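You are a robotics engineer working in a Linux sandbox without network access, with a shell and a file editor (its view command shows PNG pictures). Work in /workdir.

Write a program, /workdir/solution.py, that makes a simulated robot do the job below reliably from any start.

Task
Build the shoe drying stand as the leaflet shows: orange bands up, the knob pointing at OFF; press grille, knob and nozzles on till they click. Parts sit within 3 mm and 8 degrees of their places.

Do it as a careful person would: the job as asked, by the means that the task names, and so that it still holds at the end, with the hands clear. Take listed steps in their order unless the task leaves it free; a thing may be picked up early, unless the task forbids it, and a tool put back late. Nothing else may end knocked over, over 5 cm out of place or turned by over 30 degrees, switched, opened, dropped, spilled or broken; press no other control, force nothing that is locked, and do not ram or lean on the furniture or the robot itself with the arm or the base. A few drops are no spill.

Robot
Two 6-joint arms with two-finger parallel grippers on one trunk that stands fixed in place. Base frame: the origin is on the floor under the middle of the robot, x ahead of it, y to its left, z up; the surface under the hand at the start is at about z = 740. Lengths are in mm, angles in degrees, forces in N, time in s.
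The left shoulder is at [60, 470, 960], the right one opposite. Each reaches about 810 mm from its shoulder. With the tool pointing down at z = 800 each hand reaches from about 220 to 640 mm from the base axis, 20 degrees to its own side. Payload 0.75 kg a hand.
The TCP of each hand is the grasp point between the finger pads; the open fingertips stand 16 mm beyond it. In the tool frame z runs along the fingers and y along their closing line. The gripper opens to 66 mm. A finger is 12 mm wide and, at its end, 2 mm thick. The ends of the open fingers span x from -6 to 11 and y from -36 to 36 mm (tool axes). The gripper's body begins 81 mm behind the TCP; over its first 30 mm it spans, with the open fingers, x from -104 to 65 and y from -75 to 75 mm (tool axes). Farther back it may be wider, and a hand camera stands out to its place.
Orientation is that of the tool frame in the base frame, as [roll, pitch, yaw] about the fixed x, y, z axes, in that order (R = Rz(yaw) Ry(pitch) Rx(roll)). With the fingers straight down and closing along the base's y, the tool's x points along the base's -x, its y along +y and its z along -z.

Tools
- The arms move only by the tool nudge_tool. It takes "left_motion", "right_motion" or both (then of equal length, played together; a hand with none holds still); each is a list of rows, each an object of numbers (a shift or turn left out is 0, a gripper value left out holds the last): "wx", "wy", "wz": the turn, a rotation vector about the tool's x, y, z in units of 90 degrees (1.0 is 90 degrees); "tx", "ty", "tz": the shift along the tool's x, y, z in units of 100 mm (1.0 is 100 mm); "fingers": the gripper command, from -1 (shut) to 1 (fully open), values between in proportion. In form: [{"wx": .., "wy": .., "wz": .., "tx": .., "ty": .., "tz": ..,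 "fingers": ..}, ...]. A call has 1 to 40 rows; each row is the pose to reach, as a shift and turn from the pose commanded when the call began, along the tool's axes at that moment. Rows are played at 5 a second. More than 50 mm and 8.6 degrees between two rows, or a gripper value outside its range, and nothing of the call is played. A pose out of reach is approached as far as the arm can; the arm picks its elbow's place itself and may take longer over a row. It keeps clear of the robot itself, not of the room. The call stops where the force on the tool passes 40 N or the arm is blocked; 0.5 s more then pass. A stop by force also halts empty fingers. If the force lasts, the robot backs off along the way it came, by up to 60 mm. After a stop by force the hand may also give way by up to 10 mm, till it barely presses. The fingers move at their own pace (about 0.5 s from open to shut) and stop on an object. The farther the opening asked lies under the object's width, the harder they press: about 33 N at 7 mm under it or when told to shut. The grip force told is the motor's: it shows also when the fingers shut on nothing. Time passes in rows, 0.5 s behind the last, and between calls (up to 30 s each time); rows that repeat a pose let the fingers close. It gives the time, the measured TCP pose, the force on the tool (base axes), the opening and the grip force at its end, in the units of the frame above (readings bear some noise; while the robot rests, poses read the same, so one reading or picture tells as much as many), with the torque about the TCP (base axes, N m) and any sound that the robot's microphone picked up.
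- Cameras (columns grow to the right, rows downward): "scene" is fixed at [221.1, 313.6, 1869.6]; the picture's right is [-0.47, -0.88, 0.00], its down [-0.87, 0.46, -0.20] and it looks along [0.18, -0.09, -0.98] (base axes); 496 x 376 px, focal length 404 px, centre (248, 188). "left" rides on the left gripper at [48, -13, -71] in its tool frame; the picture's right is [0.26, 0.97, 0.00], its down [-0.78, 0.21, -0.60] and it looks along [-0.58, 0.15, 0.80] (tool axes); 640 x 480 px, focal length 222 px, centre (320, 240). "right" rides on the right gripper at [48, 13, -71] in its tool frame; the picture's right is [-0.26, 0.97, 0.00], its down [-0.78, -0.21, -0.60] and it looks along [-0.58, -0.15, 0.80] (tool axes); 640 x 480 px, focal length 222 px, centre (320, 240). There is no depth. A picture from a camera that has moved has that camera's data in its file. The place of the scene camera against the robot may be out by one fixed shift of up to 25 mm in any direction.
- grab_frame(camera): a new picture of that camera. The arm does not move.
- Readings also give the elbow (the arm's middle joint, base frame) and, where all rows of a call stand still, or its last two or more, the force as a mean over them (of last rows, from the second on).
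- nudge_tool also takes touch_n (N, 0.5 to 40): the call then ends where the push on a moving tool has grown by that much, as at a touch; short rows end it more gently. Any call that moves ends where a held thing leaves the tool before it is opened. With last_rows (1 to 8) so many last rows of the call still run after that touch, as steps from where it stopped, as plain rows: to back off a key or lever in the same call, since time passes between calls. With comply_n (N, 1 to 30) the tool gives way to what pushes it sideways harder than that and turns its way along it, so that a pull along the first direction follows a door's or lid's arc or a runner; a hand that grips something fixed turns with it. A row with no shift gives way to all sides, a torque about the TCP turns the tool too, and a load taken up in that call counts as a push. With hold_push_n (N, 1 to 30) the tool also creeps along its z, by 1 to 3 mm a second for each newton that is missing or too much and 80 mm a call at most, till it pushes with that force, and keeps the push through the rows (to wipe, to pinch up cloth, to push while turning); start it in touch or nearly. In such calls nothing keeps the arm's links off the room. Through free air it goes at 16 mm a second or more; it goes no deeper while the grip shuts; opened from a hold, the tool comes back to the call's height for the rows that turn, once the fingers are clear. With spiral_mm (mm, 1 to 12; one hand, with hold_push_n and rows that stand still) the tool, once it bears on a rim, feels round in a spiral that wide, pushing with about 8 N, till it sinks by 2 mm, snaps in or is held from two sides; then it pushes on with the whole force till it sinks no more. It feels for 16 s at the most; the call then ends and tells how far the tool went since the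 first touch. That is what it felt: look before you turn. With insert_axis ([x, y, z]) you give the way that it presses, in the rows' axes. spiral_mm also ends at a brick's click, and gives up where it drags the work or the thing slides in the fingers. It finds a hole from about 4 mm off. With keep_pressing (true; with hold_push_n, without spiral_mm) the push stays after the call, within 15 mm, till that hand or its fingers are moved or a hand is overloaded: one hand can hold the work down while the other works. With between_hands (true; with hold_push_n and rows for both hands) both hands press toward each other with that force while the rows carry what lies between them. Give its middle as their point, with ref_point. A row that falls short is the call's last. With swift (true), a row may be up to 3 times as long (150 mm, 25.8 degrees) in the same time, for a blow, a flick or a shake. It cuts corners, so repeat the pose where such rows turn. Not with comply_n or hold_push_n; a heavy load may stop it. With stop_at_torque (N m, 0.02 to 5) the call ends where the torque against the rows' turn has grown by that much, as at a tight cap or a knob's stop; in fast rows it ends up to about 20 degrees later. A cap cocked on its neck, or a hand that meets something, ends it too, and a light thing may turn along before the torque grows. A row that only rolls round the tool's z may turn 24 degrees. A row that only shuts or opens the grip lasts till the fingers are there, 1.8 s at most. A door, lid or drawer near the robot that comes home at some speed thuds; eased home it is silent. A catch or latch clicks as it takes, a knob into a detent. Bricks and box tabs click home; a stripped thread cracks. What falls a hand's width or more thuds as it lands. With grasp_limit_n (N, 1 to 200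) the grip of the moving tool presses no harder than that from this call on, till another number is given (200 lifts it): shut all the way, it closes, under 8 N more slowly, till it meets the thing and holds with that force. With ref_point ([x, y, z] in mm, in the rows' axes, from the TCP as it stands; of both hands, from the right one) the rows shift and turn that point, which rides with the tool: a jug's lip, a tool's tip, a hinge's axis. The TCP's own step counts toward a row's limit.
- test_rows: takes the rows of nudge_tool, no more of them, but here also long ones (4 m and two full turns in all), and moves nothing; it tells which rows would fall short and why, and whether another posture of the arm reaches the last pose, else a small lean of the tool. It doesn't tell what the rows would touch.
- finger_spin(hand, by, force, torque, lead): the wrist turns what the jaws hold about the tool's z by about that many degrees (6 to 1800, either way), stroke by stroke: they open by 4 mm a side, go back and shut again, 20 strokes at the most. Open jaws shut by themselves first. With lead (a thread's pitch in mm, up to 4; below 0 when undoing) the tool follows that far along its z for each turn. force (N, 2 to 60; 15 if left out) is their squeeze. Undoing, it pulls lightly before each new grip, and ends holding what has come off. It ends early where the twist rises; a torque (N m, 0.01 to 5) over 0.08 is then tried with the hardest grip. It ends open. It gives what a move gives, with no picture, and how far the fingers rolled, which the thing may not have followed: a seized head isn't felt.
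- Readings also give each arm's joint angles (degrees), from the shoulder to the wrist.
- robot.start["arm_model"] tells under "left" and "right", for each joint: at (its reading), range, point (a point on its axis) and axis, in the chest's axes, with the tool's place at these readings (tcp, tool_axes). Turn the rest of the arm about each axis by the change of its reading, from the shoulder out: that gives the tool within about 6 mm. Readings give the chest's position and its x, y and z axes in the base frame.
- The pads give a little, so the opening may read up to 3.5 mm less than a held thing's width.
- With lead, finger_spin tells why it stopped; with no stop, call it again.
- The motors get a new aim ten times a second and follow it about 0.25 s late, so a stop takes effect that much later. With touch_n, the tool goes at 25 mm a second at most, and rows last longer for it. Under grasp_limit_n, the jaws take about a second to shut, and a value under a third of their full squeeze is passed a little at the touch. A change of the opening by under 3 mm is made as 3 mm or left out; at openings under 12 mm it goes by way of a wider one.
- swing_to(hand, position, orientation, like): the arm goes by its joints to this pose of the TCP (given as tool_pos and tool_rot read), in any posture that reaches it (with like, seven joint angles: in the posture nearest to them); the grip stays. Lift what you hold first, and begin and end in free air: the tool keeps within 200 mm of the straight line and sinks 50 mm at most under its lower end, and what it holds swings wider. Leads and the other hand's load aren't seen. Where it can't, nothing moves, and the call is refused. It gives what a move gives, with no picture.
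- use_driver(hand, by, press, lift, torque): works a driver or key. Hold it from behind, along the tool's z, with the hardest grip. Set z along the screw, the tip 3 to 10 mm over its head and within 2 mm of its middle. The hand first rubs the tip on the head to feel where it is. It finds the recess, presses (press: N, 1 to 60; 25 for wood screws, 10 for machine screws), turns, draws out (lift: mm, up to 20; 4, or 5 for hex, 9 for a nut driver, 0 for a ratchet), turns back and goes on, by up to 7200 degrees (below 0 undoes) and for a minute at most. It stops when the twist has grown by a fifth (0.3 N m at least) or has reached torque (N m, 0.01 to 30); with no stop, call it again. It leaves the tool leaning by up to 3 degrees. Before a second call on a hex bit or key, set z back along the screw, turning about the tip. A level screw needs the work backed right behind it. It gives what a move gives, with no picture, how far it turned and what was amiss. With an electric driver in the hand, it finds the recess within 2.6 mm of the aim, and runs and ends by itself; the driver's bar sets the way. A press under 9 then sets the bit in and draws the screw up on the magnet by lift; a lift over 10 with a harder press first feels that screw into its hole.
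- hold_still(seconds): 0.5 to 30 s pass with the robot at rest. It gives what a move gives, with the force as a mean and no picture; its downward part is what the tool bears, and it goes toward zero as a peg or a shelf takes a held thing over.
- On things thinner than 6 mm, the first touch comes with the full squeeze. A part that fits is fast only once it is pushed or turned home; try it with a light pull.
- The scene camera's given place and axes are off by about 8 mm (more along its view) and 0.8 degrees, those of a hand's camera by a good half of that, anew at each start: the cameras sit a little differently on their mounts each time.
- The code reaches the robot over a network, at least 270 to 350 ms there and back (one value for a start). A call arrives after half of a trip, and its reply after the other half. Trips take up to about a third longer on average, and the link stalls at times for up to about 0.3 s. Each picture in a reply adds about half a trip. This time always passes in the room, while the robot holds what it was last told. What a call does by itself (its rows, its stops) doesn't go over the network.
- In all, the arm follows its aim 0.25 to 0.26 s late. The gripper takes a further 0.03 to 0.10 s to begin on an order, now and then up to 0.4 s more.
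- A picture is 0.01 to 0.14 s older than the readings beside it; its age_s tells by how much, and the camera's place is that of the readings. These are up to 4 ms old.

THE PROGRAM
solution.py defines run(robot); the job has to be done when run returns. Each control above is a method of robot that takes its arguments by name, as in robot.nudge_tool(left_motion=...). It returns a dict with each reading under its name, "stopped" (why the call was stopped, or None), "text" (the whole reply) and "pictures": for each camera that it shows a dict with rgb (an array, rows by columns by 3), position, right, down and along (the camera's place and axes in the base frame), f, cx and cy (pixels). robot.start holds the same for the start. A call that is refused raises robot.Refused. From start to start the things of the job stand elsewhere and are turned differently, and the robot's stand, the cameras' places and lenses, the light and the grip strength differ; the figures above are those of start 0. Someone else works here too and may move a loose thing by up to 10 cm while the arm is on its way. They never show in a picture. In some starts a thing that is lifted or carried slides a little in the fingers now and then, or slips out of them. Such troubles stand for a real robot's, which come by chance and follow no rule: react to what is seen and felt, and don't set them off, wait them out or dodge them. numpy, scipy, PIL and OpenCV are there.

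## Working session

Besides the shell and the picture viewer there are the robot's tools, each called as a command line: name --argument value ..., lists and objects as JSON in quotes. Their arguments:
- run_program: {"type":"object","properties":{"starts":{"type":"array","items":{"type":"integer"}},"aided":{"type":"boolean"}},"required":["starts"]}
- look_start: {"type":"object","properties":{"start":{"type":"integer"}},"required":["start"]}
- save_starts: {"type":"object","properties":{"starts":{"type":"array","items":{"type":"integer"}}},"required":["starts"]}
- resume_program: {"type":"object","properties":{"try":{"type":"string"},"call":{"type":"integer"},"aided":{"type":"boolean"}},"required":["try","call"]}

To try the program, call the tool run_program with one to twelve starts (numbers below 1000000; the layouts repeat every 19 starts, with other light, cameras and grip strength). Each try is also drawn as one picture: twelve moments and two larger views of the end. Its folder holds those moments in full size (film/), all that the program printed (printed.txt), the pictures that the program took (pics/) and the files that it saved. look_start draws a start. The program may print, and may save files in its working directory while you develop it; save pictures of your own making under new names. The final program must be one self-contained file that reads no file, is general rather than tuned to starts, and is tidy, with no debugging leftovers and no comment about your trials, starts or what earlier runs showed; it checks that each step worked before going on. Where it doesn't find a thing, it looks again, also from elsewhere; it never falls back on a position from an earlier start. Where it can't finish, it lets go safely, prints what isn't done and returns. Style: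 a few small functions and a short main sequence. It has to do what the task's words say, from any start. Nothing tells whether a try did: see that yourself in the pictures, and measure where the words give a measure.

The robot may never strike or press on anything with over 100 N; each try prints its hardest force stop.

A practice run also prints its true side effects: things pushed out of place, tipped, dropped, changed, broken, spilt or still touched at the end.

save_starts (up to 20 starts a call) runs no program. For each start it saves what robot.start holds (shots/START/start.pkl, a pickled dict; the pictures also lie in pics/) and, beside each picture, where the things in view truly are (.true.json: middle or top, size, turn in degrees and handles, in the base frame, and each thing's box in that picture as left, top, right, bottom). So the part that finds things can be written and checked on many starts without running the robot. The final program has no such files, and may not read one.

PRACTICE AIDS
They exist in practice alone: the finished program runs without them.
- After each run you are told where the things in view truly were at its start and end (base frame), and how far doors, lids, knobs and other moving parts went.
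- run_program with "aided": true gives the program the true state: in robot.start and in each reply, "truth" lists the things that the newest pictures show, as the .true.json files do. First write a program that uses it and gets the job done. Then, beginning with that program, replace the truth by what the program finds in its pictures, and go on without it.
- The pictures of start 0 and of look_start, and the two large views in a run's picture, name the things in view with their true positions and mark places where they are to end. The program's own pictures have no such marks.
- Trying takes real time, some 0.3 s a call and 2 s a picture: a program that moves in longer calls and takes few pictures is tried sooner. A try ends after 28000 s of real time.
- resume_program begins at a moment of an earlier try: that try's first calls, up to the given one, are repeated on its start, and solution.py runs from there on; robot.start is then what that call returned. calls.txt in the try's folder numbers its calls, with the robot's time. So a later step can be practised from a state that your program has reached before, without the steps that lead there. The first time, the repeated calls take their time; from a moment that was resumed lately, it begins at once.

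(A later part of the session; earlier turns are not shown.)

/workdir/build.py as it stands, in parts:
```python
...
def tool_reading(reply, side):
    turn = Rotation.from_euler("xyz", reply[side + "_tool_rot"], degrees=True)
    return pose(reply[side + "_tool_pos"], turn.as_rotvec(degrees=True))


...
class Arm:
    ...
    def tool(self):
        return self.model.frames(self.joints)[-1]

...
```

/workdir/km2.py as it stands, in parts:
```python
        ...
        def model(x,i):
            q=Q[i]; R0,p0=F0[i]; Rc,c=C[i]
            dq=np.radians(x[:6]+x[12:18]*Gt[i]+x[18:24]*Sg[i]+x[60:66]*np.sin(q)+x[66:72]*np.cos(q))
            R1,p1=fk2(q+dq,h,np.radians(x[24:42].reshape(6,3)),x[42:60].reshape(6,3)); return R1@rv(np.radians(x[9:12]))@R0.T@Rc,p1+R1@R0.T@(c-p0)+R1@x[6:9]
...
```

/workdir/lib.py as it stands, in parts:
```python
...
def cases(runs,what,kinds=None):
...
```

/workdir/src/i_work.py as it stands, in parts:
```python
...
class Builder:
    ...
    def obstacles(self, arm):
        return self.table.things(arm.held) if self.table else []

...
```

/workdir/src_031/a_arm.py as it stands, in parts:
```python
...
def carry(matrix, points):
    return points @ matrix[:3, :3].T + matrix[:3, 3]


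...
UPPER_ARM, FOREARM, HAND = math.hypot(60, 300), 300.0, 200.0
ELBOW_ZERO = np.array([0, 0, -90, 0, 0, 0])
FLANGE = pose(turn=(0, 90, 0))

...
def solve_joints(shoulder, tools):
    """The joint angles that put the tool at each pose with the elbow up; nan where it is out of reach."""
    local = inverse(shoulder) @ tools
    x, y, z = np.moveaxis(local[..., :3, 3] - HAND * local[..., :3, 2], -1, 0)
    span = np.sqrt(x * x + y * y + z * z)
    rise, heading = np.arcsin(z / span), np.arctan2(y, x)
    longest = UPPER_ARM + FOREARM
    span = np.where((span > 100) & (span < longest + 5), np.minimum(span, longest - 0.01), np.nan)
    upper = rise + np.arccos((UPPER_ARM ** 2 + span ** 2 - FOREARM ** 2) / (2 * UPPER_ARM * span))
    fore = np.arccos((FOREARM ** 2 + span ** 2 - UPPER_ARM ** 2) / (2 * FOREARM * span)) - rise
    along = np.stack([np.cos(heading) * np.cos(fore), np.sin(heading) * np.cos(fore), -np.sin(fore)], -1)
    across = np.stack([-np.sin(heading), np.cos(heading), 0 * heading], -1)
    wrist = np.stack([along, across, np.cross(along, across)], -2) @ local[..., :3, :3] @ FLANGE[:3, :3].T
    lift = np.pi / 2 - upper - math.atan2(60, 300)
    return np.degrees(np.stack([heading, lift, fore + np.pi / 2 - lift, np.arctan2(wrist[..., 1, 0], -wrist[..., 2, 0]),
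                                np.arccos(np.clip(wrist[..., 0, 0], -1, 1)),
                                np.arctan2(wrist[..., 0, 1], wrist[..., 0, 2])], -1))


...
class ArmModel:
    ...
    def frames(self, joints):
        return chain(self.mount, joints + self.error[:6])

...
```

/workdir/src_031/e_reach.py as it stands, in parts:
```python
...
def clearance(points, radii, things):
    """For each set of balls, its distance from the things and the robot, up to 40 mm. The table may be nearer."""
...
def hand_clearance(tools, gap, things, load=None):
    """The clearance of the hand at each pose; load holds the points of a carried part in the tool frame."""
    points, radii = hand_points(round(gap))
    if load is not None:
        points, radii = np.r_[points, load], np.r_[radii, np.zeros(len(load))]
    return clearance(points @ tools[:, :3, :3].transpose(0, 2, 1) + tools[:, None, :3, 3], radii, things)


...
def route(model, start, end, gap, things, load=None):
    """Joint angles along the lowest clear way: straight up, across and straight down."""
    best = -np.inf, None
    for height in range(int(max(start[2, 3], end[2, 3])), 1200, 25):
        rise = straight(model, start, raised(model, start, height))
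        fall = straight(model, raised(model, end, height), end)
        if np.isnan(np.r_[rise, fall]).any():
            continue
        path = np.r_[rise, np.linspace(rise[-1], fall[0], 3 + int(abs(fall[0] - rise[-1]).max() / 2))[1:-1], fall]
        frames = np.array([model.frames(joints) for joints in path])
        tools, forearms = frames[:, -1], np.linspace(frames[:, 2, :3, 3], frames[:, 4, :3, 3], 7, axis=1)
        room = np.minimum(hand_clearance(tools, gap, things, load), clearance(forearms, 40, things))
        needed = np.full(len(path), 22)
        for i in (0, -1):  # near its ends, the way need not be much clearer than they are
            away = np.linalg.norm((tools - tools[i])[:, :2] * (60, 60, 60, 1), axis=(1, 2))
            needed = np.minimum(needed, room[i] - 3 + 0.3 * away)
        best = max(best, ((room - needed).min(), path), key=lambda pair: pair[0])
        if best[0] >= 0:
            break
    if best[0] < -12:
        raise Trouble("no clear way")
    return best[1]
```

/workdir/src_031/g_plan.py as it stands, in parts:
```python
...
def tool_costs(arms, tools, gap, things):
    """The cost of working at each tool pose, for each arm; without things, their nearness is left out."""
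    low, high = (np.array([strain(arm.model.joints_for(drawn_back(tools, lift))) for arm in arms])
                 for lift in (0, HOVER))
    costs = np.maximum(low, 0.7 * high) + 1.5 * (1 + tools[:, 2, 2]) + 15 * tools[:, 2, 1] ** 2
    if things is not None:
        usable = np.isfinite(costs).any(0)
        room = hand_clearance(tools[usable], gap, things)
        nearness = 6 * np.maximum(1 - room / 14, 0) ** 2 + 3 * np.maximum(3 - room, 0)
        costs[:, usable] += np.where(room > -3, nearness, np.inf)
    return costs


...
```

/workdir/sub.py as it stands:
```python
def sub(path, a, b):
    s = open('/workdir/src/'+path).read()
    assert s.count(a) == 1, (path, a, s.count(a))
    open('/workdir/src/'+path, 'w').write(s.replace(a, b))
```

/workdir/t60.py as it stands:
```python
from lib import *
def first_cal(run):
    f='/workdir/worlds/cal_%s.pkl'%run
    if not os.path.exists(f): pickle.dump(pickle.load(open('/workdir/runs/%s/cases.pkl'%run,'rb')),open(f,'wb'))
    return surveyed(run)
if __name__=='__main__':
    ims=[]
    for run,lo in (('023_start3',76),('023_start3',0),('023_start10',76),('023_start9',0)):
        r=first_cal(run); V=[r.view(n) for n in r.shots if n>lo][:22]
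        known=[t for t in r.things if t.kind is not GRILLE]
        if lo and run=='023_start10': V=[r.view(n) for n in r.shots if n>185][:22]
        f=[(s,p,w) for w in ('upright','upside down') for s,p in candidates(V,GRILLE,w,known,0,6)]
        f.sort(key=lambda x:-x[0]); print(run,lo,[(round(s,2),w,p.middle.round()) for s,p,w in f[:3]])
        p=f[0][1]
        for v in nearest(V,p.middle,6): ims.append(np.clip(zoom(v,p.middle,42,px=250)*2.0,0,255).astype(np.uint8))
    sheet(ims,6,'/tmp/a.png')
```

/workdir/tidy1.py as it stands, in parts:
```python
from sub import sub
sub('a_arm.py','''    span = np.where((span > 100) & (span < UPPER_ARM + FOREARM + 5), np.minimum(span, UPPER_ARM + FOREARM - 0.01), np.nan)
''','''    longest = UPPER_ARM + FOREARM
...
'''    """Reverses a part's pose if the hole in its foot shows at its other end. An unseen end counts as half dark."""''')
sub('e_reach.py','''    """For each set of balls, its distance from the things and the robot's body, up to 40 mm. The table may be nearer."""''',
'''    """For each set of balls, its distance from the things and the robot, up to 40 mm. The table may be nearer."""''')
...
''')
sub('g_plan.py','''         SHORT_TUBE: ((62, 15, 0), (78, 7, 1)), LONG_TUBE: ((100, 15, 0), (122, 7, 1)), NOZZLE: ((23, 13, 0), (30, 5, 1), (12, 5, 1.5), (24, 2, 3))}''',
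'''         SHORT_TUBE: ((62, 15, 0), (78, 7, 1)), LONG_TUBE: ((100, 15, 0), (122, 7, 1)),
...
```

```bash
cd /workdir && cat src/i_work.py
```

```text
# ---------------------------------------------------------------- the work

class Hook(NamedTuple):
    """How a part is led in. Tilted, it comes down off centre and is swept back at a height over the mouth, so that
    its low edge catches the rim. Start and sweep count toward the low side. From the depth on it is in."""
    tilt: float
    start: float
    sweep: float
    height: float
    depth: float = 3.2


HOOKS = {FILTER: Hook(9, -4, 2.5, 0), GRILLE: Hook(12, 5, -3, 1), KNOB: Hook(20, 5.5, -3.5, -1.3),
         CUP: Hook(10, 4, -2.5, -0.3), SHORT_TUBE: Hook(10, 4, -2.5, -0.3), LONG_TUBE: Hook(10, 4, -2.5, -0.3),
         CEDAR: Hook(10, -3.5, 2.5, 0), NOZZLE: Hook(12.5, 6, -7, 0.2, 2.3)}
ASIDES = (0, 0, 0, 1.3, -1.3, -2.4, 2.4, 0)
# The parts that click, and how far over home they begin to resist.
SNUG = {GRILLE: 1.5, KNOB: 1, NOZZLE: 6}


class Builder:
    """What the arms do on the table."""

    def __init__(self, robot):
        self.arms, self.table, self.rounds = [Arm(robot, side) for side in REST], None, 0
        self.moved = []  # the things that were moved out of the way, once for each time
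        self.origin = None  # the poses of the held part and of the tool at the pick, till the part is in its seat
        self.presses, self.felt_home = 0, False  # of the part at the seat that is being filled

    @property
    def clicked(self):
        return sum(arm.snaps for arm in self.arms) > 0

    def obstacles(self, arm):
        return self.table.things(arm.held) if self.table else []

    def travel(self, arm, tool, **more):
        load = carry(arm.grip, arm.held.kind.corners) if arm.held else None
        arm.follow(route(arm.model, arm.tool, tool, arm.gap if arm.held else OPEN, self.obstacles(arm), load), **more)

    def rest(self, arm):
        if math.dist(arm.tool[:3, 3], REST[arm.side][:3, 3]) > 80:
            self.travel(arm, REST[arm.side])

    def look_around(self):
        """Takes pictures of the whole table, from other places in each round."""
        views, aside = [], carry(spin(140 * self.rounds), np.array([35 * (self.rounds > 0), 0, 0]))
        self.rounds += 1
        for arm, other in (self.arms, self.arms[::-1]):
            self.rest(other)
            for *place, heading, lean, roll in OUTLOOKS[arm.side]:
                tool = pointing(heading, lean, roll)
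                tools = np.array([shifted(tool, place + aside + UP * lift) for lift in range(0, 160, 20)])
                lowest = np.argmax(hand_clearance(tools, OPEN, self.obstacles(arm)) > 30)
                with suppress(Trouble):
                    self.travel(arm, tools[lowest], fingers=1.0)
                    views.append(arm.look())
        return views

    def survey(self):
        for arm in self.arms[::-1]:
            arm.swing(REST[arm.side])
        views = self.look_around()
        self.table = Table(views)
        for _ in range(2):
            if any(map(self.table.missing, PLAINEST_FIRST)):
                views += self.look_around()
                self.table.search_all(views)

    def choose(self, seat):
        """The part for a seat: one that is on it already, else the one that leaves the shortest ways."""
        table = self.table
        if table.stale or table.missing(seat.kind):
            table.take_stock(self.look_around(), seat)
        parts = table.parts(seat.kind)
        if not parts:
            raise Trouble(f"no {seat.kind.name} is in sight")
        ways = [[math.dist(table.seat_pose(other)[:2, 3], part.middle[:2]) ** 2 for part in parts]
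                for other in table.open_seats(seat.kind)]
        return table.at_seat(seat) or parts[linear_sum_assignment(ways)[1][0]]

    def next_move(self, part, seat, spots, direct=True):
        move = plan(self.arms, part, self.table.seat_pose(seat, 8), self.table.things(part), spots, direct)
        note("=====", part.kind.name, move.arm.side, move.final, move.cost, angle(-(part.pose @ move.grasp)[:3, 2], UP), angle(-(move.goal @ move.grasp)[:3, 2], UP))
        if not np.isfinite(move.cost):
            raise Trouble(f"no grasp of the {part.kind.name} leads to its place")
        move.arm.failures += [part.pose @ move.grasp, move.goal @ move.grasp]
        return move

    def lose(self, part, why):
        self.table.loose.remove(part)
        self.table.blanks.append(part.middle)
        raise Trouble(f"the {part.kind.name} {why}")

    def pick(self, move):
        arm, part, kind = move.arm, move.part, move.part.kind
        self.rest(self.arms[arm is self.arms[0]])
        self.travel(arm, drawn_back(part.pose @ move.grasp, HOVER), fingers=gripper_value(opening(kind)))
        for height in (25, 0):
            view, turns = arm.look(), kind is KNOB or abs(part.pose[2, 2]) < 0.9
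            part.put(part.pose, (0, 0, 10 * turns, 5, 5, 0))
            score = fit_closely([view], part, (6, 4, 2), self.table.things())
            note("refit", part.error[2:5], score)
            rival = settle([view], kind, [part.pose], self.table.things(part))[0] if score < FOUND else 0
            if score < max(0.1, rival - 0.15) or np.linalg.norm(part.error[2:5]) > 10:
                self.lose(part, "is not where it was")
            arm.glide(drawn_back(part.pose @ move.grasp, height), speed=0.3 + height / 100)
            arm.home_in(drawn_back(part.pose @ move.grasp, height), 1.7 + height / 15, 3)
        miss = (arm.tool - part.pose @ move.grasp)[:3, 3]  # dev
        arm.set_fingers(0)
        note("closed", miss, arm.gap)
        if not arm.pinches(kind):
            self.lose(part, "was missed by the fingers")
        grip = inverse(arm.tool) @ part.pose
        arm.held, arm.grip = part, shifted(grip, (0, -carry(grip, kind.middle)[1], 0))
        self.origin = part.pose, arm.tool

    def measure_grip(self, arm):
        """Finds how the part sits between the fingers, also if it has slid; gives the picture."""
        view, part, things = arm.look(), arm.held, self.obstacles(arm)
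        if not arm.pinches(part.kind):
            raise Trouble(f"the {part.kind.name} has slipped")
        best = -1, arm.grip
        for doubt, guess in slips(view, part.kind, arm.tool, arm.grip, things):
            part.put(guess, (1.5, 5, 1.5 + 3 * (part.kind is KNOB), 3, 1.5, 3), arm.tool)
            score = fit_closely([view], part, (10, 7, 5, 3, 2), things) - doubt
            best = max(best, (score, inverse(arm.tool) @ part.pose), key=lambda pair: pair[0])
            if score > 0.75:
                break
        change = best[1] @ inverse(arm.grip)  # dev
        note("in hand", turn_of(change), change[:3, 3], best[0])
        if best[0] < 0.22:
            raise Trouble(f"the {part.kind.name} cannot be made out in the hand")
        arm.grip = best[1]
        part.put(arm.tool @ arm.grip)
        return view

    def carry_to(self, arm, tool):
        """Travels with the held part and measures it anew; gives the picture, or None if the part has swung."""
        axis = arm.grip[:3, 2]
        self.travel(arm, tool)
        view = self.measure_grip(arm)
        return view if angle(axis, arm.grip[:3, 2]) < 6 else None

    def let_go(self, arm, kind):
        """Opens the fingers round a part, rises and gives a picture of it."""
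        arm.held = None
        arm.set_fingers(opening(kind))
        arm.glide(drawn_back(arm.tool, HOVER), speed=1)
        return arm.look()

    def put_down(self, arm, where):
        part = arm.held
        for _ in range(3):
            where = best_turn(arm, where, self.obstacles(arm))
            if self.carry_to(arm, shifted(where @ inverse(arm.grip), UP * 30)):
                break
        arm.glide(shifted(where @ inverse(arm.grip), -UP), speed=0.25)
        part.put(shifted(where, (arm.tool @ arm.grip - where)[:3, 3] * (1, 1, 0)))
        view = self.let_go(arm, part.kind)
        score, rested = settle([view], part.kind, [part.pose], self.table.things(part))
        note("rests", rested.middle - part.middle, score)
        if score > FOUND:
            part.put(rested.pose)

    def set_aside(self, part, thing, distance):
        """Moves a part to a spot at this distance from the thing, at the least."""
        table = self.table
        seat = min(table.open_seats(part.kind), key=lambda seat: table.off_seat(part, seat)[0])
        move = self.next_move(part, seat, table.spots[thing.distance(table.spots + 20 * UP) > distance], direct=False)
        self.pick(move)
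        self.put_down(move.arm, move.goal)
        del move.arm.failures[-2:]

    def slide_base(self, goal):
        """Draws the base along the table by an inner spigot, which is as big as a cedar insert."""
        stand, handles = self.table.stand, [pose((*place, DECK)) for place in SPIGOTS[1:3]]
        costs = np.array([sum(hold_costs(self.arms, CEDAR, place.pose @ handle, [place, *self.table.things(stand)])
                              for place in (stand, goal)) for handle in handles])
        handle, side, *index = np.unravel_index(costs.argmin(), costs.shape)
        if np.isinf(costs.min()):
            raise Trouble("the base cannot be slid")
        arm, grasp = self.arms[side], handles[handle] @ grasps(CEDAR)[tuple(index)]
        note("slide", arm.side, costs.min(), angle(-grasp[:3, 2], UP))
        self.rest(self.arms[1 - side])
        self.travel(arm, drawn_back(stand.pose @ grasp, HOVER), fingers=gripper_value(opening(CEDAR)))
        self.table.stale = True
        for place in (stand, goal):
            arm.glide(place.pose @ grasp, speed=0.2)
            arm.home_in(place.pose @ grasp, 2, 3)
            arm.set_fingers(0)
        note("slid", (arm.tool - goal.pose @ grasp)[:3, 3], arm.gap)
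        stand.put(goal.pose)
        self.let_go(arm, CEDAR)

    def make_room(self, part):
        """Moves a thing that shuts in this part, or the base if it shuts in any; tells whether there was one."""
        table, goal = self.table, None
        if self.moved.count(table.stand) < 2 and not any(seat.kind in TUBES for seat in table.seated):
            low = [other for other in table.loose if other.pose[2, 3] < TABLE + 35]
            goal = better_stand(self.arms, table.stand, table.stand_home, table.leaflet, low)
        if goal:
            things = [*touching(goal, table.loose), table.stand]
        else:
            others = [other for other in table.loose if other is not part]
            things = blockers(self.arms, part, table.things(*table.loose), others)
        for thing in things:
            if self.moved.count(thing) < 2:
                self.moved.append(thing)
                if thing is table.stand:
                    self.slide_base(goal)
                else:
                    self.set_aside(thing, goal or part, 45 if goal else 130)
                return True
        return False

    def hook_pose(self, arm, seat, turn, way, aside, height, along=0.0, share=1.0):
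        """The tool's pose that holds the part at a height over the mouth, off centre, with a share of its tilt."""
        foot, across = self.table.seat_pose(seat, seat.mouth - seat.home + height) @ turn, np.cross(UP, way)
        tilt = share * HOOKS[seat.kind].tilt * across
        return nudged(foot, np.r_[tilt, along * way + aside * across]) @ inverse(arm.grip)

    def tilt_way(self, arm, seat, turn):
        """The way to tilt the part: toward or from the shoulder, where the arm is stiff, if there is room for that."""
        inward, swings = (arm.model.shoulder - self.table.seat_pose(seat))[:3, 3] * (1, 1, 0), np.arange(-180, 180, 20)
        ways = [carry(spin(swing), inward / np.linalg.norm(inward)) for swing in swings]
        tools = np.array([self.hook_pose(arm, seat, turn, way, 0, -3, share=share) for share in (1, 0) for way in ways])
        room = hand_clearance(tools, arm.gap, self.obstacles(arm)).reshape(2, -1).min(0)
        costs = strain(arm.model.joints_for(tools)).reshape(2, -1).max(0)
        costs += np.where(room > -1.5, np.maximum(6 - room, 0), np.inf)
        best = np.argmin(costs + 4 * np.sin(np.radians(swings)) ** 2)
        note("tilt", swings[best], costs[best], room[best])
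        if np.isinf(costs[best]):
            raise Trouble(f"the {seat.kind.name} is held badly")
        return ways[best]

    def lead_in(self, arm, seat, turn):
        """Hooks the tilted part over the rim of its seat and rights it, each time a little aside, till it is in."""
        def foot():  # dev
            d = (arm.tool @ arm.grip - self.table.seat_pose(seat, seat.mouth - seat.home))[:3, 3]  # dev
            return np.array([d @ way, d @ np.cross(UP, way), d[2]]).round(1)  # dev
        (_, start, sweep, _, depth), felt = HOOKS[seat.kind], 0
        for count, aside in enumerate(ASIDES):
            above = self.table.seat_pose(seat, 8)
            if seat.kind is not KNOB:
                turn = inverse(above) @ best_turn(arm, above @ turn, self.obstacles(arm))
            way, height = self.tilt_way(arm, seat, turn), HOOKS[seat.kind].height + count % 2 * np.clip(felt, -2, 0)
            at = partial(self.hook_pose, arm, seat, turn, way, aside)
            if not (view := self.carry_to(arm, at(26))):
                continue
            self.table.refit_stand([view], seat)
            arm.glide(at(20, 0.3 * start), at(10, 0.3 * start), at(6, start), speed=0.25)
            a = foot()  # dev
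            arm.glide(at(height + 0.5, start), at(height, sweep), speed=0.1)
            b = foot()  # dev
            arm.glide(at(height - 2.8, 0.8 * sweep, 0.7), at(-6, 0.4 * sweep, 0.1), at(-7, 0, 0), speed=0.2)
            note("HOOK", seat.kind.name, aside, a, b, foot(), "IN" if foot()[2] < -depth else "FAIL")
            felt = (arm.tool @ arm.grip)[2, 3] - TABLE - seat.mouth
            if felt < -depth:
                return
            arm.glide(shifted(arm.tool, UP * 14), speed=0.4)
        self.table.stale = True
        raise Trouble(f"the {seat.kind.name} does not go in")

    def turn_to_off(self, arm, seat):
        """Turns the knob on its shaft till it is seen to point at OFF."""
        for _ in range(4):
            self.measure_grip(arm)
            miss = turn_of(self.table.seat_pose(seat) @ inverse(arm.held.pose))[2]
            note("knob off by", miss)
            if abs(miss) < 1.5:
                break
            arm.glide(nudged(arm.held.pose, np.r_[0, 0, miss, 0, 0, 0]) @ inverse(arm.grip), speed=0.2)

    def push_home(self, arm, seat):
        """Presses harder and harder till the part clicks or is low enough, or the fingers slide along it."""
        def proud():
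            return (arm.tool @ arm.grip)[2, 3] - TABLE - seat.home

        with suppress(Trouble):
            arm.glide(shifted(arm.tool, -UP * max(proud() - SNUG.get(seat.kind, 0), 0)), speed=0.2)
            note("down", proud())
            for force in (16, 22, 27, 32, 32) if seat.kind in SNUG else (5, 10, 16):
                if not self.clicked:
                    arm.press(force)
                    note("pressed", force, self.clicked, proud())
                if self.clicked or proud() < (-4 if seat.kind in SNUG else 2.3):
                    break
            if self.clicked and seat.kind is NOZZLE:
                arm.press(force - 2)  # it clicks a little before the end of its way
                note("after", proud())
        self.felt_home = proud() < 2.3

    def inspect(self, arm, part, seat):
        """Leaves a part on its seat, and believes only what a new picture shows of it."""
        view = self.let_go(arm, part.kind)
        self.table.loose.remove(part)
        self.table.find_on_seat([view], seat)

    def press_on_top(self, part, seat):
        """Presses a part that is on its seat with the tips of the nearly shut fingers, which cannot slide along it."""
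        where = self.table.seat_pose(seat, SNUG[seat.kind] + 2)
        top = carry(where, 2 * seat.kind.middle)
        tools = np.array([shifted(pointing(heading, lean, roll), top) @ pose((4 if roll else -8, 0, -16))
                          for heading in TURNS for lean in LEANS[1:11] for roll in ROLLS])
        costs = tool_costs(self.arms, tools, 10, self.table.things(part))
        side, best = np.unravel_index(costs.argmin(), costs.shape)
        arm, tool = self.arms[side], tools[best]
        note("on top", arm.side, costs.min(), angle(-tool[:3, 2], UP))
        self.presses += 1
        if np.isfinite(costs.min()):
            self.rest(self.arms[1 - side])
            self.travel(arm, shifted(tool, UP * 40), fingers=gripper_value(10))
            arm.glide(shifted(tool, UP * 14), speed=0.3)
            arm.home_in(shifted(tool, UP * 14), 1.5, 3)
            arm.grip = inverse(tool) @ shifted(where, -2 * UP)
            self.push_home(arm, seat)
            arm.glide(shifted(arm.tool, UP * 15))
            self.inspect(arm, part, seat)

    def put_on(self, part, seat):
        """Brings a part to its seat, by way of other spots if need be, presses it home and looks at it."""
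        for _ in range(6):
            move, tumbled = self.next_move(part, seat, self.table.spots), part.tumbled
            self.pick(move)
            if move.final:
                break
            self.put_down(move.arm, move.goal)
            del move.arm.failures[-2:]
            if tumbled and (part.kind is CUP or not part.tumbled):  # which way it now stands is in doubt: search anew
                return self.table.loose.remove(part)
        else:
            raise Trouble(f"the {part.kind.name} cannot be brought to its place")
        arm = move.arm
        if not self.table.on_seat(part, seat):
            self.presses, self.felt_home = 0, False
            self.lead_in(arm, seat, inverse(self.table.seat_pose(seat, 8)) @ move.goal)
        self.origin = None
        del arm.failures[-2:]
        if seat.kind is KNOB:
            self.turn_to_off(arm, seat)
        self.presses += 1
        self.push_home(arm, seat)
        part.put(arm.tool @ arm.grip)
        self.inspect(arm, part, seat)

    def sits_home(self, part, seat):
        """Seen from above, a part's height is vague; so the picture decides alone only where pressing has not."""
        aside, up, turn = self.table.off_seat(part, seat)
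        if seat.kind is KNOB and turn > min(3 + 2 * self.presses, 8):
            return False
        if self.clicked if seat.kind in SNUG else self.felt_home:
            return aside < 6 and up < 11 and turn < 10
        return aside < 3.5 and up < 2.8 and turn < 7 and self.presses > 3 * (seat.kind in SNUG)

    def put_back(self, arm):
        """Puts the held part back where it was taken up, as it rested there or else as it sits in the hand."""
        where, tool = self.origin
        for rights in (True, False, False):
            with suppress(*SETBACKS):
                arm.glide(raised(arm.model, arm.tool, arm.tool[2, 3] + 30))
                if rights and where[2, 3] < TABLE + 35:
                    return self.put_down(arm, where)
                if not arm.held:
                    return
                lowest = carry(tool @ arm.grip, arm.held.kind.corners)[:, 2].min()
                self.travel(arm, shifted(tool, UP * (max(TABLE - lowest, 0) + 30)))
                return arm.glide(shifted(tool, UP * max(TABLE - lowest, 0)), speed=0.25)

    def free_hands(self):
        """After trouble: puts back what is still held, opens the hands and draws them up."""
        for arm in self.arms:
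            if arm.held and arm.gap > 4 and self.origin:
                self.put_back(arm)
            self.table.loose = [part for part in self.table.loose if part is not arm.held]
            arm.held = None
            with suppress(Trouble):
                arm.set_fingers(max(arm.gap + 16, 50))
                arm.glide(raised(arm.model, arm.tool, min(arm.tool[2, 3] + 90, 1060)))
                if arm.stopped:
                    arm.swing(tool_reading(arm.reply, arm.side))

    def mount(self, seat):
        """Goes on till a part is seen home on the seat."""
        table, self.presses, self.felt_home = self.table, 0, False
        for arm in self.arms:
            arm.snaps = 0
        for _ in range(16):
            try:
                part = self.choose(seat)
                if self.sits_home(part, seat):
                    table.loose.remove(part)
                    table.seated[seat] = Thing(seat.kind, table.seat_pose(seat))
                    return
                if seat.kind in SNUG and self.presses % 2 and not self.clicked and table.on_seat(part, seat):
                    self.press_on_top(part, seat)
                elif not self.make_room(part):
                    self.put_on(part, seat)
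                if any(arm.stopped for arm in self.arms):
                    self.free_hands()
            except SETBACKS as trouble:
                note("TROUBLE", trouble, "" if isinstance(trouble, Trouble) else __import__("traceback").format_exc())
                print(f"Trying again: {trouble}.")
                self.free_hands()
        raise Trouble(f"a {seat.kind.name} could not be fitted")


def run(robot):
    builder, done = Builder(robot), 0
    try:
        builder.survey()
        for seat in SEATS:
            builder.mount(seat)
            done += 1
        print("The stand is built.")
    except SETBACKS as trouble:
        print(f"Stopped: {trouble}. Not fitted: {', '.join(seat.kind.name for seat in SEATS[done:])}.")
    for arm in builder.arms:
        with suppress(*SETBACKS):
            builder.rest(arm)
```

```bash
cd /workdir && cat src/b_things.py; cat t77.py; cat mem_replay.py; cat t8.py
```

```text
# ---------------------------------------------------------------- things

# The edge of a patch is where this mix of red, green and blue drops.
CONTRAST = {"blue": (-1, 0, 1), "not blue": (1, 0, -1), "orange": (1, 0, -1), "yellow": (0.5, 0.5, -1),
            "red": (1, -1, 0), "not red": (0, 0.5, 0.5), "white": (0.6, 0.5, -0.1), "dark": (-0.3, -0.4, -0.3)}


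def lathe(profile, middle=(0, 0), corners=32):
    """Points on the rings of a turned shape; the profile holds (radius, height) pairs."""
    around = np.linspace(0, 2 * np.pi, corners, endpoint=False)
    return np.array([(middle[0] + r * math.cos(a), middle[1] + r * math.sin(a), z)
                     for r, z in profile for a in around])


def block(*sections):
    """Points on the edges of a shape with oblong sections (x from, x to, y from, y to, z)."""
    return np.array([point for x0, x1, y0, y1, z in sections for t in np.linspace(0, 1, 2 + int((x1 - x0) / 40))
                     for point in ((x0 + t * (x1 - x0), y0, z), (x0 + t * (x1 - x0), y1, z))], float)


def faces(points):
    return np.unique(ConvexHull(points).equations.round(3), axis=0)


class Kind:
    """A shape: convex patches of one colour each, the first few as marks to spot it by, and its convex solids."""

    def __init__(self, name, patches, solids, opaque=True, marks=1):
        self.name, self.patches, self.opaque = name, patches, opaque
        self.marks, self.colour = patches[:marks], patches[0][1]
        self.solids = [faces(points) for points in solids]
        self.corners = np.concatenate(solids)
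        self.radius = np.hypot(*self.corners[:, :2].T).max()
        self.height = self.corners[:, 2].max()
        self.middle = np.array([0, 0, self.height / 2])
        self.size = np.linalg.norm(self.corners - self.middle, axis=1).max()


def turned(name, colour, profile, *details, **more):
    return Kind(name, [(lathe(profile), colour), *details], [lathe(profile, corners=16)], **more)


def tube(name, height):
    """A tube may be as grey as the table, so it is also spotted by its bore and its band, which counts double."""
    band, bore = (lathe([(16.3, height - 24.5), (16.3, height - 17)]), "orange"), (lathe([(12.8, height)]), "dark")
    return turned(name, "dark", [(15.6, 0), (15.6, height)], bore, band, band, marks=3)


FILTER = turned("filter", "yellow", [(17, 0), (18, 1), (18, 18), (17, 19)])
GRILLE = turned("grille", "dark", [(26, 0), (26, 22.3), (24.5, 23.8)])
POINTER = block((1.5, 13.5, -1.4, 1.4, 18.7)), "not red"
KNOB = turned("knob", "red", [(13.6, 0), (13, 17.5), (12, 18.5)], POINTER, (lathe([(3.3, 0)]), "dark"))
CUP = turned("drip cup", "blue", [(24.5, 0), (28.2, 15)], (lathe([(13, 2)]), "not blue"), opaque=False)
SHORT_TUBE, LONG_TUBE = tube("short tube", 85), tube("long tube", 130)
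CEDAR = turned("cedar insert", "orange", [(10.5, 0), (11.9, 1.5), (11.9, 28.5), (10.5, 30)])
NOZZLE = turned("nozzle", "white", [(20.5, 0), (20.7, 33), (18, 44), (13.2, 53.6), (7.1, 57), (3.1, 58)],
                (lathe([(16.5, 0)]), "dark"))
SLOT = np.array([(r, side, z) for r, z in ((20.6, 34.5), (18.4, 44.4), (14.2, 52)) for side in (-1, 1)])
# A nozzle's twelve slots, for each turn that they may stand at.
SLOTS = [[(carry(spin(first + step), half), "dark") for step in range(0, 360, 30) for half in (SLOT[:4], SLOT[2:])]
         for first in range(0, 30, 2)]

DECK, SPIGOT_TOP = 45.5, 75.8
SPIGOTS, WELL, SHAFT = [(x, 32) for x in (-132, -44, 44, 132)], (-88, -40), (88, -40)
BOX = block((-162, 162, -67, 67, 0), (-170, 170, -75, 75, 8), (-170, 170, -75, 75, 41), (-165, 165, -70, 70, DECK))
POSTS = [lathe([(12.3, DECK), (12.3, 73), (11, SPIGOT_TOP)], middle, 20) for middle in SPIGOTS]
POSTS.append(lathe([(3, DECK), (3, 57.3), (2.3, 58)], SHAFT, 12))
STAND = Kind("base", [(BOX, "white"), (lathe([(18.4, 54)], WELL), "dark"), *((post, "dark") for post in POSTS)],
             [BOX, *POSTS, lathe([(22.3, DECK), (22.3, 54)], WELL, 12)])
EASEL = block((-210, 210, 0, 190, 0), (-210, 210, 74, 170, 129), (-210, 210, 148, 150, 258))
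PLATFORM = [block((-100, 185, -640, 640, -100), (-100, 185, -640, 640, 120)),
            *(lathe([(90, 0), (90, 250)], (60, y), 8) for y in (-470, 470))]
ROBOT = Kind("robot", [(PLATFORM[0], "dark")], PLATFORM, opaque=False)
LEAFLET = Kind("leaflet", [(EASEL, "white")], [EASEL])


ON_THE_TABLE = (0, 0, 20, 20, 20, 0)  # how far a fit may turn and shift a thing that rests there


class Thing:
    def __init__(self, kind, where, spread=ON_THE_TABLE):
        self.kind, self.patches = kind, kind.patches
        self.put(where, spread)

    def put(self, where, spread=ON_THE_TABLE, anchor=None):
        """Sets the pose, and how far a fit may turn and shift it about the anchor."""
        self.anchor = pose(carry(where, self.kind.middle)) if anchor is None else anchor
        self.local = inverse(self.anchor) @ where
        self.pose, self.spread, self.error = where, np.maximum(spread, 1e-3), np.zeros(6)

    def correct(self, step):
        self.error = self.error + step
        self.pose = self.anchor @ pose(self.error[3:], self.error[:3]) @ self.local

    def motions(self):
        return twists(self.anchor[:3, :3], carry(self.anchor, self.error[3:]))

    @property
    def middle(self):
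        return carry(self.pose, self.kind.middle)

    @property
    def tumbled(self):
        return self.kind is not NOZZLE and self.pose[2, 2] < 0.9

    @property
    def any_shade(self):
        """Whether what lies behind it may be lighter as well as darker: off the table, or on a nozzle's shady side."""
        return self.kind is NOZZLE or self.pose[2, 3] > TABLE + 35

    def distance(self, points):
        """How far the points lie outside the thing, at the least."""
        local = (points - self.pose[:3, 3]) @ self.pose[:3, :3]
        return np.min([(local @ solid[:, :3].T + solid[:, 3]).max(-1) for solid in self.kind.solids], axis=0)

    def hides(self, points, eye):
        """Whether the thing lies between each point and the eye."""
        rays, hidden = eye - points, np.zeros(len(points), bool)
        near = np.linalg.norm(np.cross(rays, self.middle - eye), axis=1) < self.kind.size * np.linalg.norm(rays, axis=1)
        if self.kind.opaque and near.any():
            starts, rays = (points[near] - self.pose[:3, 3]) @ self.pose[:3, :3], rays[near] @ self.pose[:3, :3]
            for solid in self.kind.solids:
                rates = rays @ solid[:, :3].T + 1e-9
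                crossings = -(starts @ solid[:, :3].T + solid[:, 3] + 0.6) / rates
                enters = np.where(rates < 0, crossings, 0).max(1, initial=0)
                hidden[near] |= enters < np.where(rates > 0, crossings, 1).min(1, initial=1)
        return hidden
from t60 import *
run='031_start63'; r=first_cal(run)
c=[c for c in cases([run],'hand') if c['n']==322][0]; m=r.models['left']
for n in (311,313,314,316,317,318,319,320):
    rep=r.calls[n-1][2]
    if 'left_tool_pos' not in rep: continue
    q=solve_joints(m.shoulder,tool_reading(rep,'left')); F=m.frames(q)
    fore=np.linspace(F[2][:3,3],F[4][:3,3],31); hand=np.linspace(F[4][:3,3],F[6][:3,3],21)
    d=sorted((t.distance(fore).min(),t.kind.name,tuple(t.middle.round().tolist()),t.distance(fore).argmin()) for t in c['T'])[:2]
    print(n,F[6][:3,3].round(),'wrist',F[4][:3,3].round(),'elbow',F[2][:3,3].round(),q.round(),[(round(a),b,cc,k) for a,b,cc,k in d], round(hand_clearance(F[6][None],40,c['T'])[0],1))
print(r.calls[317][2]['text'][-400:])
sheet([r.calls[n-1][2]['pictures']['left']['rgb'].astype(np.uint8) for n in (312,315)],2,'/tmp/a.png')
import os; os.environ['OMP_NUM_THREADS']='1'; os.environ['OPENBLAS_NUM_THREADS']='1'
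import pickle,sys,importlib.util,numpy as np,time,resource
spec=importlib.util.spec_from_file_location('sol',sys.argv[1]); sol=importlib.util.module_from_spec(spec); spec.loader.exec_module(sol)
f=open('/workdir/runs/%s/rec.pkl'%sys.argv[2],'rb')
class R:
    start=pickle.load(f); Refused=RuntimeError; n=0; peak=0; t=time.time()
    def __getattr__(self,name):
        def call(**kw):
            p=resource.getrusage(resource.RUSAGE_SELF).ru_maxrss//1024
            if p>self.peak+10 or time.time()-self.t>8: print('before call',self.n+1,name,'peak',p,'now',rss(),'cpu %.0f'%(time.time()-self.t),flush=True); self.peak=p
            try: nm,k,r=pickle.load(f)
            except EOFError: print('end of record; next call',self.n+1,name,'peak',p,'now',rss(),'cpu %.1f'%(time.time()-self.t)); sys.exit()
            self.n+=1; self.t=time.time(); return r
        return call
sol.run(R()); print('peak',resource.getrusage(resource.RUSAGE_SELF).ru_maxrss//1024)
# planner simulation on surveyed worlds
from lib import *
import build as B
class Sim(Builder):
    o=''
    def pick(self,m):
        t=self.table; kind=m.part.kind; part=m.part; b=self; a=m.part.pose@m.grasp; g=m.goal@m.grasp
        room=hand_clearance(a[None],opening(kind),t.things(m.part))[0]
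        self.o+=' %s%s%s%s'%(kind.name[:3],m.arm.side[0].upper(),'' if m.final else '>','(%.0f,r%.0f)'%(m.cost,room) if m.cost>5 or room<7 else '')
        if m.cost>7 or room<6:
            pc=hold_costs(b.arms,kind,part.pose,t.things(part)); free=hold_costs(b.arms,kind,part.pose); early=hold_costs(b.arms,kind,part.pose,[t.stand,t.leaflet])
            print('   ',kind.name,part.middle[:2].round(),'to',carry(m.goal,kind.middle)[:2].round(),'cost %.1f pick %.1f bare %.1f free %.1f'%(m.cost,pc.min(),early.min(),free.min()),'lean %.0f'%angle(-a[:3,2],UP),'tilt %.2f'%a[2,1],'room %.1f'%room,[x.kind.name for x in t.things(part) if hand_clearance(a[None],opening(kind),[x])[0]<=room+1 and room<12][:3],'drop room %.1f'%hand_clearance(g[None],opening(kind),t.things(part))[0])
        route(m.arm.model,REST[m.arm.side],shifted(a,UP*HOVER),66,t.things())
        route(m.arm.model,a,shifted(g,UP*45),2*kind.radius,t.things(part),carry(inverse(m.grasp),kind.corners))
        self.part=part
    def put_down(self,arm,where): self.part.put(where)
    def slide_base(self,goal):
        self.o+=' BASE%s'%(goal.middle-self.table.stand.middle).round(); self.table.stand.put(goal.pose)
def table_for(k):
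    arms,T=world(k); t=Table.__new__(Table); t.stand=[x for x in T if x.kind is STAND][0]; t.leaflet=[x for x in T if x.kind is LEAFLET][0]
    t.loose=[x for x in T if x.kind not in(STAND,LEAFLET)]; t.seated={}; t.stale=False; t.blanks=[]; t.stand_home=t.stand.middle
    places = np.array([thing.middle for thing in t.things(t.leaflet)])
    x,y,_=places.T; edge=200 if k in (0,5,11) else 300 if k in (3,10,12,16) else 250
    t.spots = grid((edge + 64, x.max()), (y.min() + 20, y.max() - 20), 30, 0).reshape(-1, 3)
    b=Sim(FakeRobot(k)); b.arms=arms; b.table=t; return b
if __name__=='__main__':
  for k in map(int,sys.argv[1:]):
    b=table_for(k); t=b.table; t0=time.time()
    for seat in SEATS:
        part=b.choose(seat)
        try:
            while b.make_room(part): b.o+='*'; part=b.choose(seat)
            for rep in range(4):
                m=b.next_move(part,seat,t.spots); m.arm.failures.clear(); b.pick(m); m.part.put(m.goal)
                if m.final: break
        except Trouble as e: b.o+='[!!%s %s]'%(str(e)[:20],part.middle[:2].round())
        t.loose.remove(part); t.seated[seat]=Thing(seat.kind,t.seat_pose(seat))
    print(k,'%.0fs'%(time.time()-t0),b.o,flush=True)
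```

```bash
cd /workdir && cat sub.py && cat > ed11.py <<'EOF'
from sub import sub
sub('e_reach.py', '''    return clearance(points @ tools[:, :3, :3].transpose(0, 2, 1) + tools[:, None, :3, 3], radii, things)
''', '''    return np.concatenate([clearance(points @ some[:, :3, :3].transpose(0, 2, 1) + some[:, None, :3, 3], radii, things)
                           for some in np.array_split(tools, 1 + len(tools) // 200)])


def forearm_clearance(model, tools, things):
    """The clearance of the forearm at each pose of the tool."""
    heading, lift = np.radians(solve_joints(model.mount, tools)[:, :2] + (0, ELBOW_LEAN)).T
    elbows = UPPER_ARM * np.c_[np.sin(lift) * np.cos(heading), np.sin(lift) * np.sin(heading), np.cos(lift)]
    points = np.linspace(carry(model.mount, elbows), tools[:, :3, 3] - HAND * tools[:, :3, 2], 13, axis=1)
    return clearance(points, np.linspace(45, 28, 13), things)
''')
sub('e_reach.py', '''        frames = np.array([model.frames(joints) for joints in path])
        tools, forearms = frames[:, -1], np.linspace(frames[:, 2, :3, 3], frames[:, 4, :3, 3], 7, axis=1)
        room = np.minimum(hand_clearance(tools, gap, things, load), clearance(forearms, 40, things))
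''', '''        tools = np.array([model.frames(joints)[-1] for joints in path])
        room = np.minimum(hand_clearance(tools, gap, things, load), forearm_clearance(model, tools, things))
''')
sub('a_arm.py', '''ELBOW_ZERO = np.array([0, 0, -90, 0, 0, 0])
''', '''ELBOW_LEAN, ELBOW_ZERO = math.degrees(math.atan2(60, 300)), np.array([0, 0, -90, 0, 0, 0])
''')
sub('a_arm.py', '''upper - math.atan2(60, 300)''', '''upper - math.radians(ELBOW_LEAN)''')
sub('g_plan.py', '''        usable = np.isfinite(costs).any(0)
        room = hand_clearance(tools[usable], gap, things)
''', '''        usable = np.isfinite(costs).any(0)
        room = np.minimum(hand_clearance(tools[usable], gap, things),
                          [forearm_clearance(arm.model, tools[usable], things) for arm in arms])
''')
sub('i_work.py', '''        room = hand_clearance(tools, arm.gap, self.obstacles(arm)).reshape(2, -1).min(0)
''', '''        things = self.obstacles(arm)
        room = np.minimum(hand_clearance(tools, arm.gap, things), forearm_clearance(arm.model, tools, things))
        room = room.reshape(2, -1).min(0)
''')
EOF
python ed11.py && cat mk.sh && cat lib.py | head -50; grep -n -i "lean" runs/031_start63/calls.txt | head -5 | cut -c1-300; grep -rn -i "leant" runs/031_start63/*.txt | head -5 | cut -c1-400
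```

```text
def sub(path, a, b):
    s = open('/workdir/src/'+path).read()
    assert s.count(a) == 1, (path, a, s.count(a))
    open('/workdir/src/'+path, 'w').write(s.replace(a, b))
cd /workdir; cat src/*.py dev/head.py "$1" > solution.py; python -m py_compile solution.py
import os; os.environ['OMP_NUM_THREADS']='1'; os.environ['OPENBLAS_NUM_THREADS']='1'
import glob,pickle,json,time,sys
open('/workdir/build.py','w').write(''.join(open(f).read() for f in sorted(glob.glob('/workdir/%s/*.py'%os.environ.get('SRC','src')))))
from build import *
from tools import sheet
cv2.setNumThreads(1)
np.set_printoptions(linewidth=220,suppress=True,precision=2)
KINDS={'drip cup':CUP,'short air tube':SHORT_TUBE,'long air tube':LONG_TUBE,'cedar insert':CEDAR,'air filter':FILTER,'air nozzle':NOZZLE,'drying stand base':STAND}
def survey_views(k):
    d=pickle.load(open(glob.glob('/workdir/runs/00[78]_start%d/log.pkl'%k)[0],'rb'))
    rigs={'left':ArmModel(d['start'],'left'),'right':ArmModel(d['start'],'right')}
    return rigs,[View(l['pic'],rigs[l['hand']],66) for l in d['log'][1:]]
def truth(k):
    out={}
    for f in glob.glob('/workdir/shots/%d/pics/000_*.true.json'%k):
        for t in json.load(open(f))['things']:
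            kind=KINDS[t['name']]; c=np.array(t['centre'],float)
            if kind is NOZZLE: P=pose((c[0],c[1],TABLE+20.5),(0,0,t['yaw']))@pose(turn=(0,90,0))@pose(-kind.middle)
            else: P=pose((c[0],c[1],TABLE),(0,0,t['yaw']))
            out[tuple(c)]=Thing(kind,P)
    return list(out.values())
def draw(view,things,s=1.0,edges=False,crop=None):
    im=cv2.resize(np.clip(view.rgb,0,255).astype(np.uint8),None,fx=s,fy=s,interpolation=cv2.INTER_CUBIC)
    pt=lambda U:(((U+.5)*s-.5)*16).astype(np.int32)
    cs=cv2.findContours(view.clear,cv2.RETR_LIST,cv2.CHAIN_APPROX_SIMPLE)[0]
    cv2.polylines(im,[pt(c) for c in cs],True,(255,0,255),1,cv2.LINE_AA,4)
    for t in things:
        if edges:
            S=sight(view,t,2,things)
            if S:
                for u in pt(S.pixels): cv2.circle(im,tuple(map(int,u)),14,(255,0,0),-1,cv2.LINE_AA,4)
        for P,c in t.kind.patches:
            U,z=view.project(carry(t.pose,P))
            if (z>15).sum()>3: cv2.polylines(im,[cv2.convexHull(pt(U[z>15]))],True,(0,255,0),1,cv2.LINE_AA,4)
    if crop: im=im[int(crop[1]*s):int(crop[3]*s),int(crop[0]*s):int(crop[2]*s)]
    return im
ALLK={k.name:k for k in (CUP,CEDAR,FILTER,KNOB,GRILLE,SHORT_TUBE,LONG_TUBE,NOZZLE,STAND,LEAFLET)}
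class FakeRobot:
    def __init__(self,k): self.start=pickle.load(open(f'/workdir/shots/{k}/start.pkl','rb'))
def world(k):
    w=pickle.load(open(f'/workdir/worlds/{k}.pkl','rb')); r=FakeRobot(k); arms=[Arm(r,h) for h in('left','right')]
    for a in arms: a.model.correct(w['cal'][a.side])
    return arms,[Thing(ALLK[n],P) for n,P in w['things']]
def load_rec(path):
    f=open(glob.glob('/workdir/runs/%s*/rec.pkl'%path)[0],'rb'); start=pickle.load(f); calls=[]
    while True:
        try: calls.append(pickle.load(f))
        except Exception: break
    return start,calls
def rec_views(path,k,cal=None):
runs/031_start63/log.txt:191:316 t776    >> the left forearm leant on something, up to 5 N
runs/031_start63/log.txt:192:317 t778    >> the left forearm leant on something, up to 11 N
runs/031_start63/log.txt:193:318 t779    >> the left forearm leant on something, up to 20 N
runs/031_start63/log.txt:194:319 t780    >> the left forearm leant on something, up to 24 N
runs/031_start63/log.txt:195:320 t782    >> the left forearm leant on something, up to 24 N
```

```bash
cd /workdir && cat dev/head.py | head -60; cat > t78.py <<'EOF'
from t60 import *
run='031_start63'; r=first_cal(run)
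c=[c for c in cases([run],'hand') if c['n']==322][0]; m=r.models['left']
for n in (311,313,314,316,317,318,319,320):
    rep=r.calls[n-1][2]
    if 'left_tool_pos' not in rep: continue
    q=solve_joints(m.shoulder,tool_reading(rep,'left')); F=m.frames(q)
    print(n,forearm_clearance(m,F[6][None],c['T']),hand_clearance(F[6][None],40,c['T']))
print(r.calls[317][2]['text'][:900]); print({k:v for k,v in r.calls[317][2].items() if k not in('pictures','text')}.keys())
EOF
python t78.py
```

```text
import pickle, glob, time
np.set_printoptions(linewidth=200, suppress=True, precision=2)
ALLK={k.name:k for k in (CUP,CEDAR,FILTER,KNOB,GRILLE,SHORT_TUBE,LONG_TUBE,NOZZLE,STAND,LEAFLET)}
class Recorder:
    def __init__(self, robot):
        self.robot, self.start, self.Refused, self.n = robot, robot.start, robot.Refused, 0; self.t = 0
        self.f = open('rec.pkl', 'wb'); pickle.dump(robot.start, self.f)
    def __getattr__(self, name):
        def call(**kw):
            r = getattr(self.robot, name)(**kw); self.n += 1; self.t = r.get('t') or self.t
            x = ' | '.join(l for l in r['text'].split('\n') if not l.startswith(('left_', 'right_', 'chest', 't:')) and "joints allow" not in l and not l.startswith("stops so far"))
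            if x and name != 'grab_frame': note('   >>', x[:300])
            pickle.dump((name, kw, r), self.f); self.f.flush()
            return r
        return call
REC = [None]; LOG = [None]
def note(*a):
    r = REC[0]
    if LOG[0] is None: LOG[0] = open('log.txt', 'w')
    print(*((r.n, 't%.0f' % r.t) if r else ()), *(('%.2f' % x) if isinstance(x, float) else x for x in a), flush=True, file=LOG[0])
main = run
CASES = [None]
def dump(what, **d):
    if CASES[0] is None: CASES[0] = open('cases.pkl', 'wb')
    pickle.dump(dict(d, what=what, n=REC[0].n), CASES[0]); CASES[0].flush()
def _things(ts): return [(t.kind.name, t.pose) for t in ts]
_mg, _fs, _sv = Builder.measure_grip, Table.find_on_seat, Builder.survey
def measure_grip(self, arm):
    g0 = arm.grip; v = _mg(self, arm)
    dump('hand', side=arm.side, gap=arm.gap, tool=arm.tool, g0=g0, g1=arm.grip, kind=arm.held.kind.name, things=_things(self.obstacles(arm))); return v
def find_on_seat(self, views, seat):
    dump('seat', views=len(views), seat=SEATS.index(seat), things=_things(self.things())); return _fs(self, views, seat)
def survey(self):
    _sv(self); dump('survey', cal={a.side: a.model.error for a in self.arms}, things=_things(self.table.things()))
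Builder.measure_grip, Table.find_on_seat, Builder.survey = measure_grip, find_on_seat, survey
311 [40.] [19.55]
313 [9.14] [12.33]
314 [6.41] [12.28]
316 [-6.26] [13.21]
317 [-6.44] [13.41]
318 [-6.58] [13.07]
319 [-6.76] [12.75]
320 [-6.65] [12.8]
t: 779.0
left_tool_pos: [645.0, 121.6, 776.1]
left_tool_rot: [178.5, 37.5, 115.7]
left_wrist_force: [1.2, -0.8, 8.7]
left_torque: [0.0, -0.03, 0.02]
left_finger_gap: 39.5
left_finger_force: 0.0
left_joint angles: [24.6, 64.9, 0.0, 44.4, 31.9, 44.0, -57.3]
left_elbow: [330.1, 346.6, 1033.1]
right_tool_pos: [334.9, -475.4, 1063.0]
right_tool_rot: [-175.5, 2.8, -179.5]
right_wrist_force: [0.1, 0.0, -0.4]
right_torque: [0.01, 0.01, -0.02]
right_finger_gap: 47.6
right_finger_force: 0.2
right_joint angles: [2.2, -17.7, 0.0, 108.1, -4.6, 87.0, 1.9]
right_elbow: [25.0, -471.0, 1263.9]
left joints allow a turn about the tool's z of: [110.0, -230.0]
the left forearm leant on something, up to 20 N
chest position: [-0.2, -0.1, 960.0]
chest axes: [[1.0, 0.0, 0.0004], [0.0, 1.0, 0.0002], [-0.0004, -0.0002, 1.0]]
dict_keys(['stopped', 't', 'left_tool_pos', 'left_tool_rot', 'left_wrist_force', 'left_torque', 'left_finger_gap', 'left_finger_force', 'left_joint angles', 'left_elbow', 'right_tool_pos', 'right_tool_rot', 'right_wrist_force', 'right_torque', 'right_finger_gap', 'right_finger_force', 'right_joint angles', 'right_elbow', "left joints allow a turn about the tool's z of", 'the left forearm leant on something, up to 20 N', 'chest position', 'chest axes'])
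```

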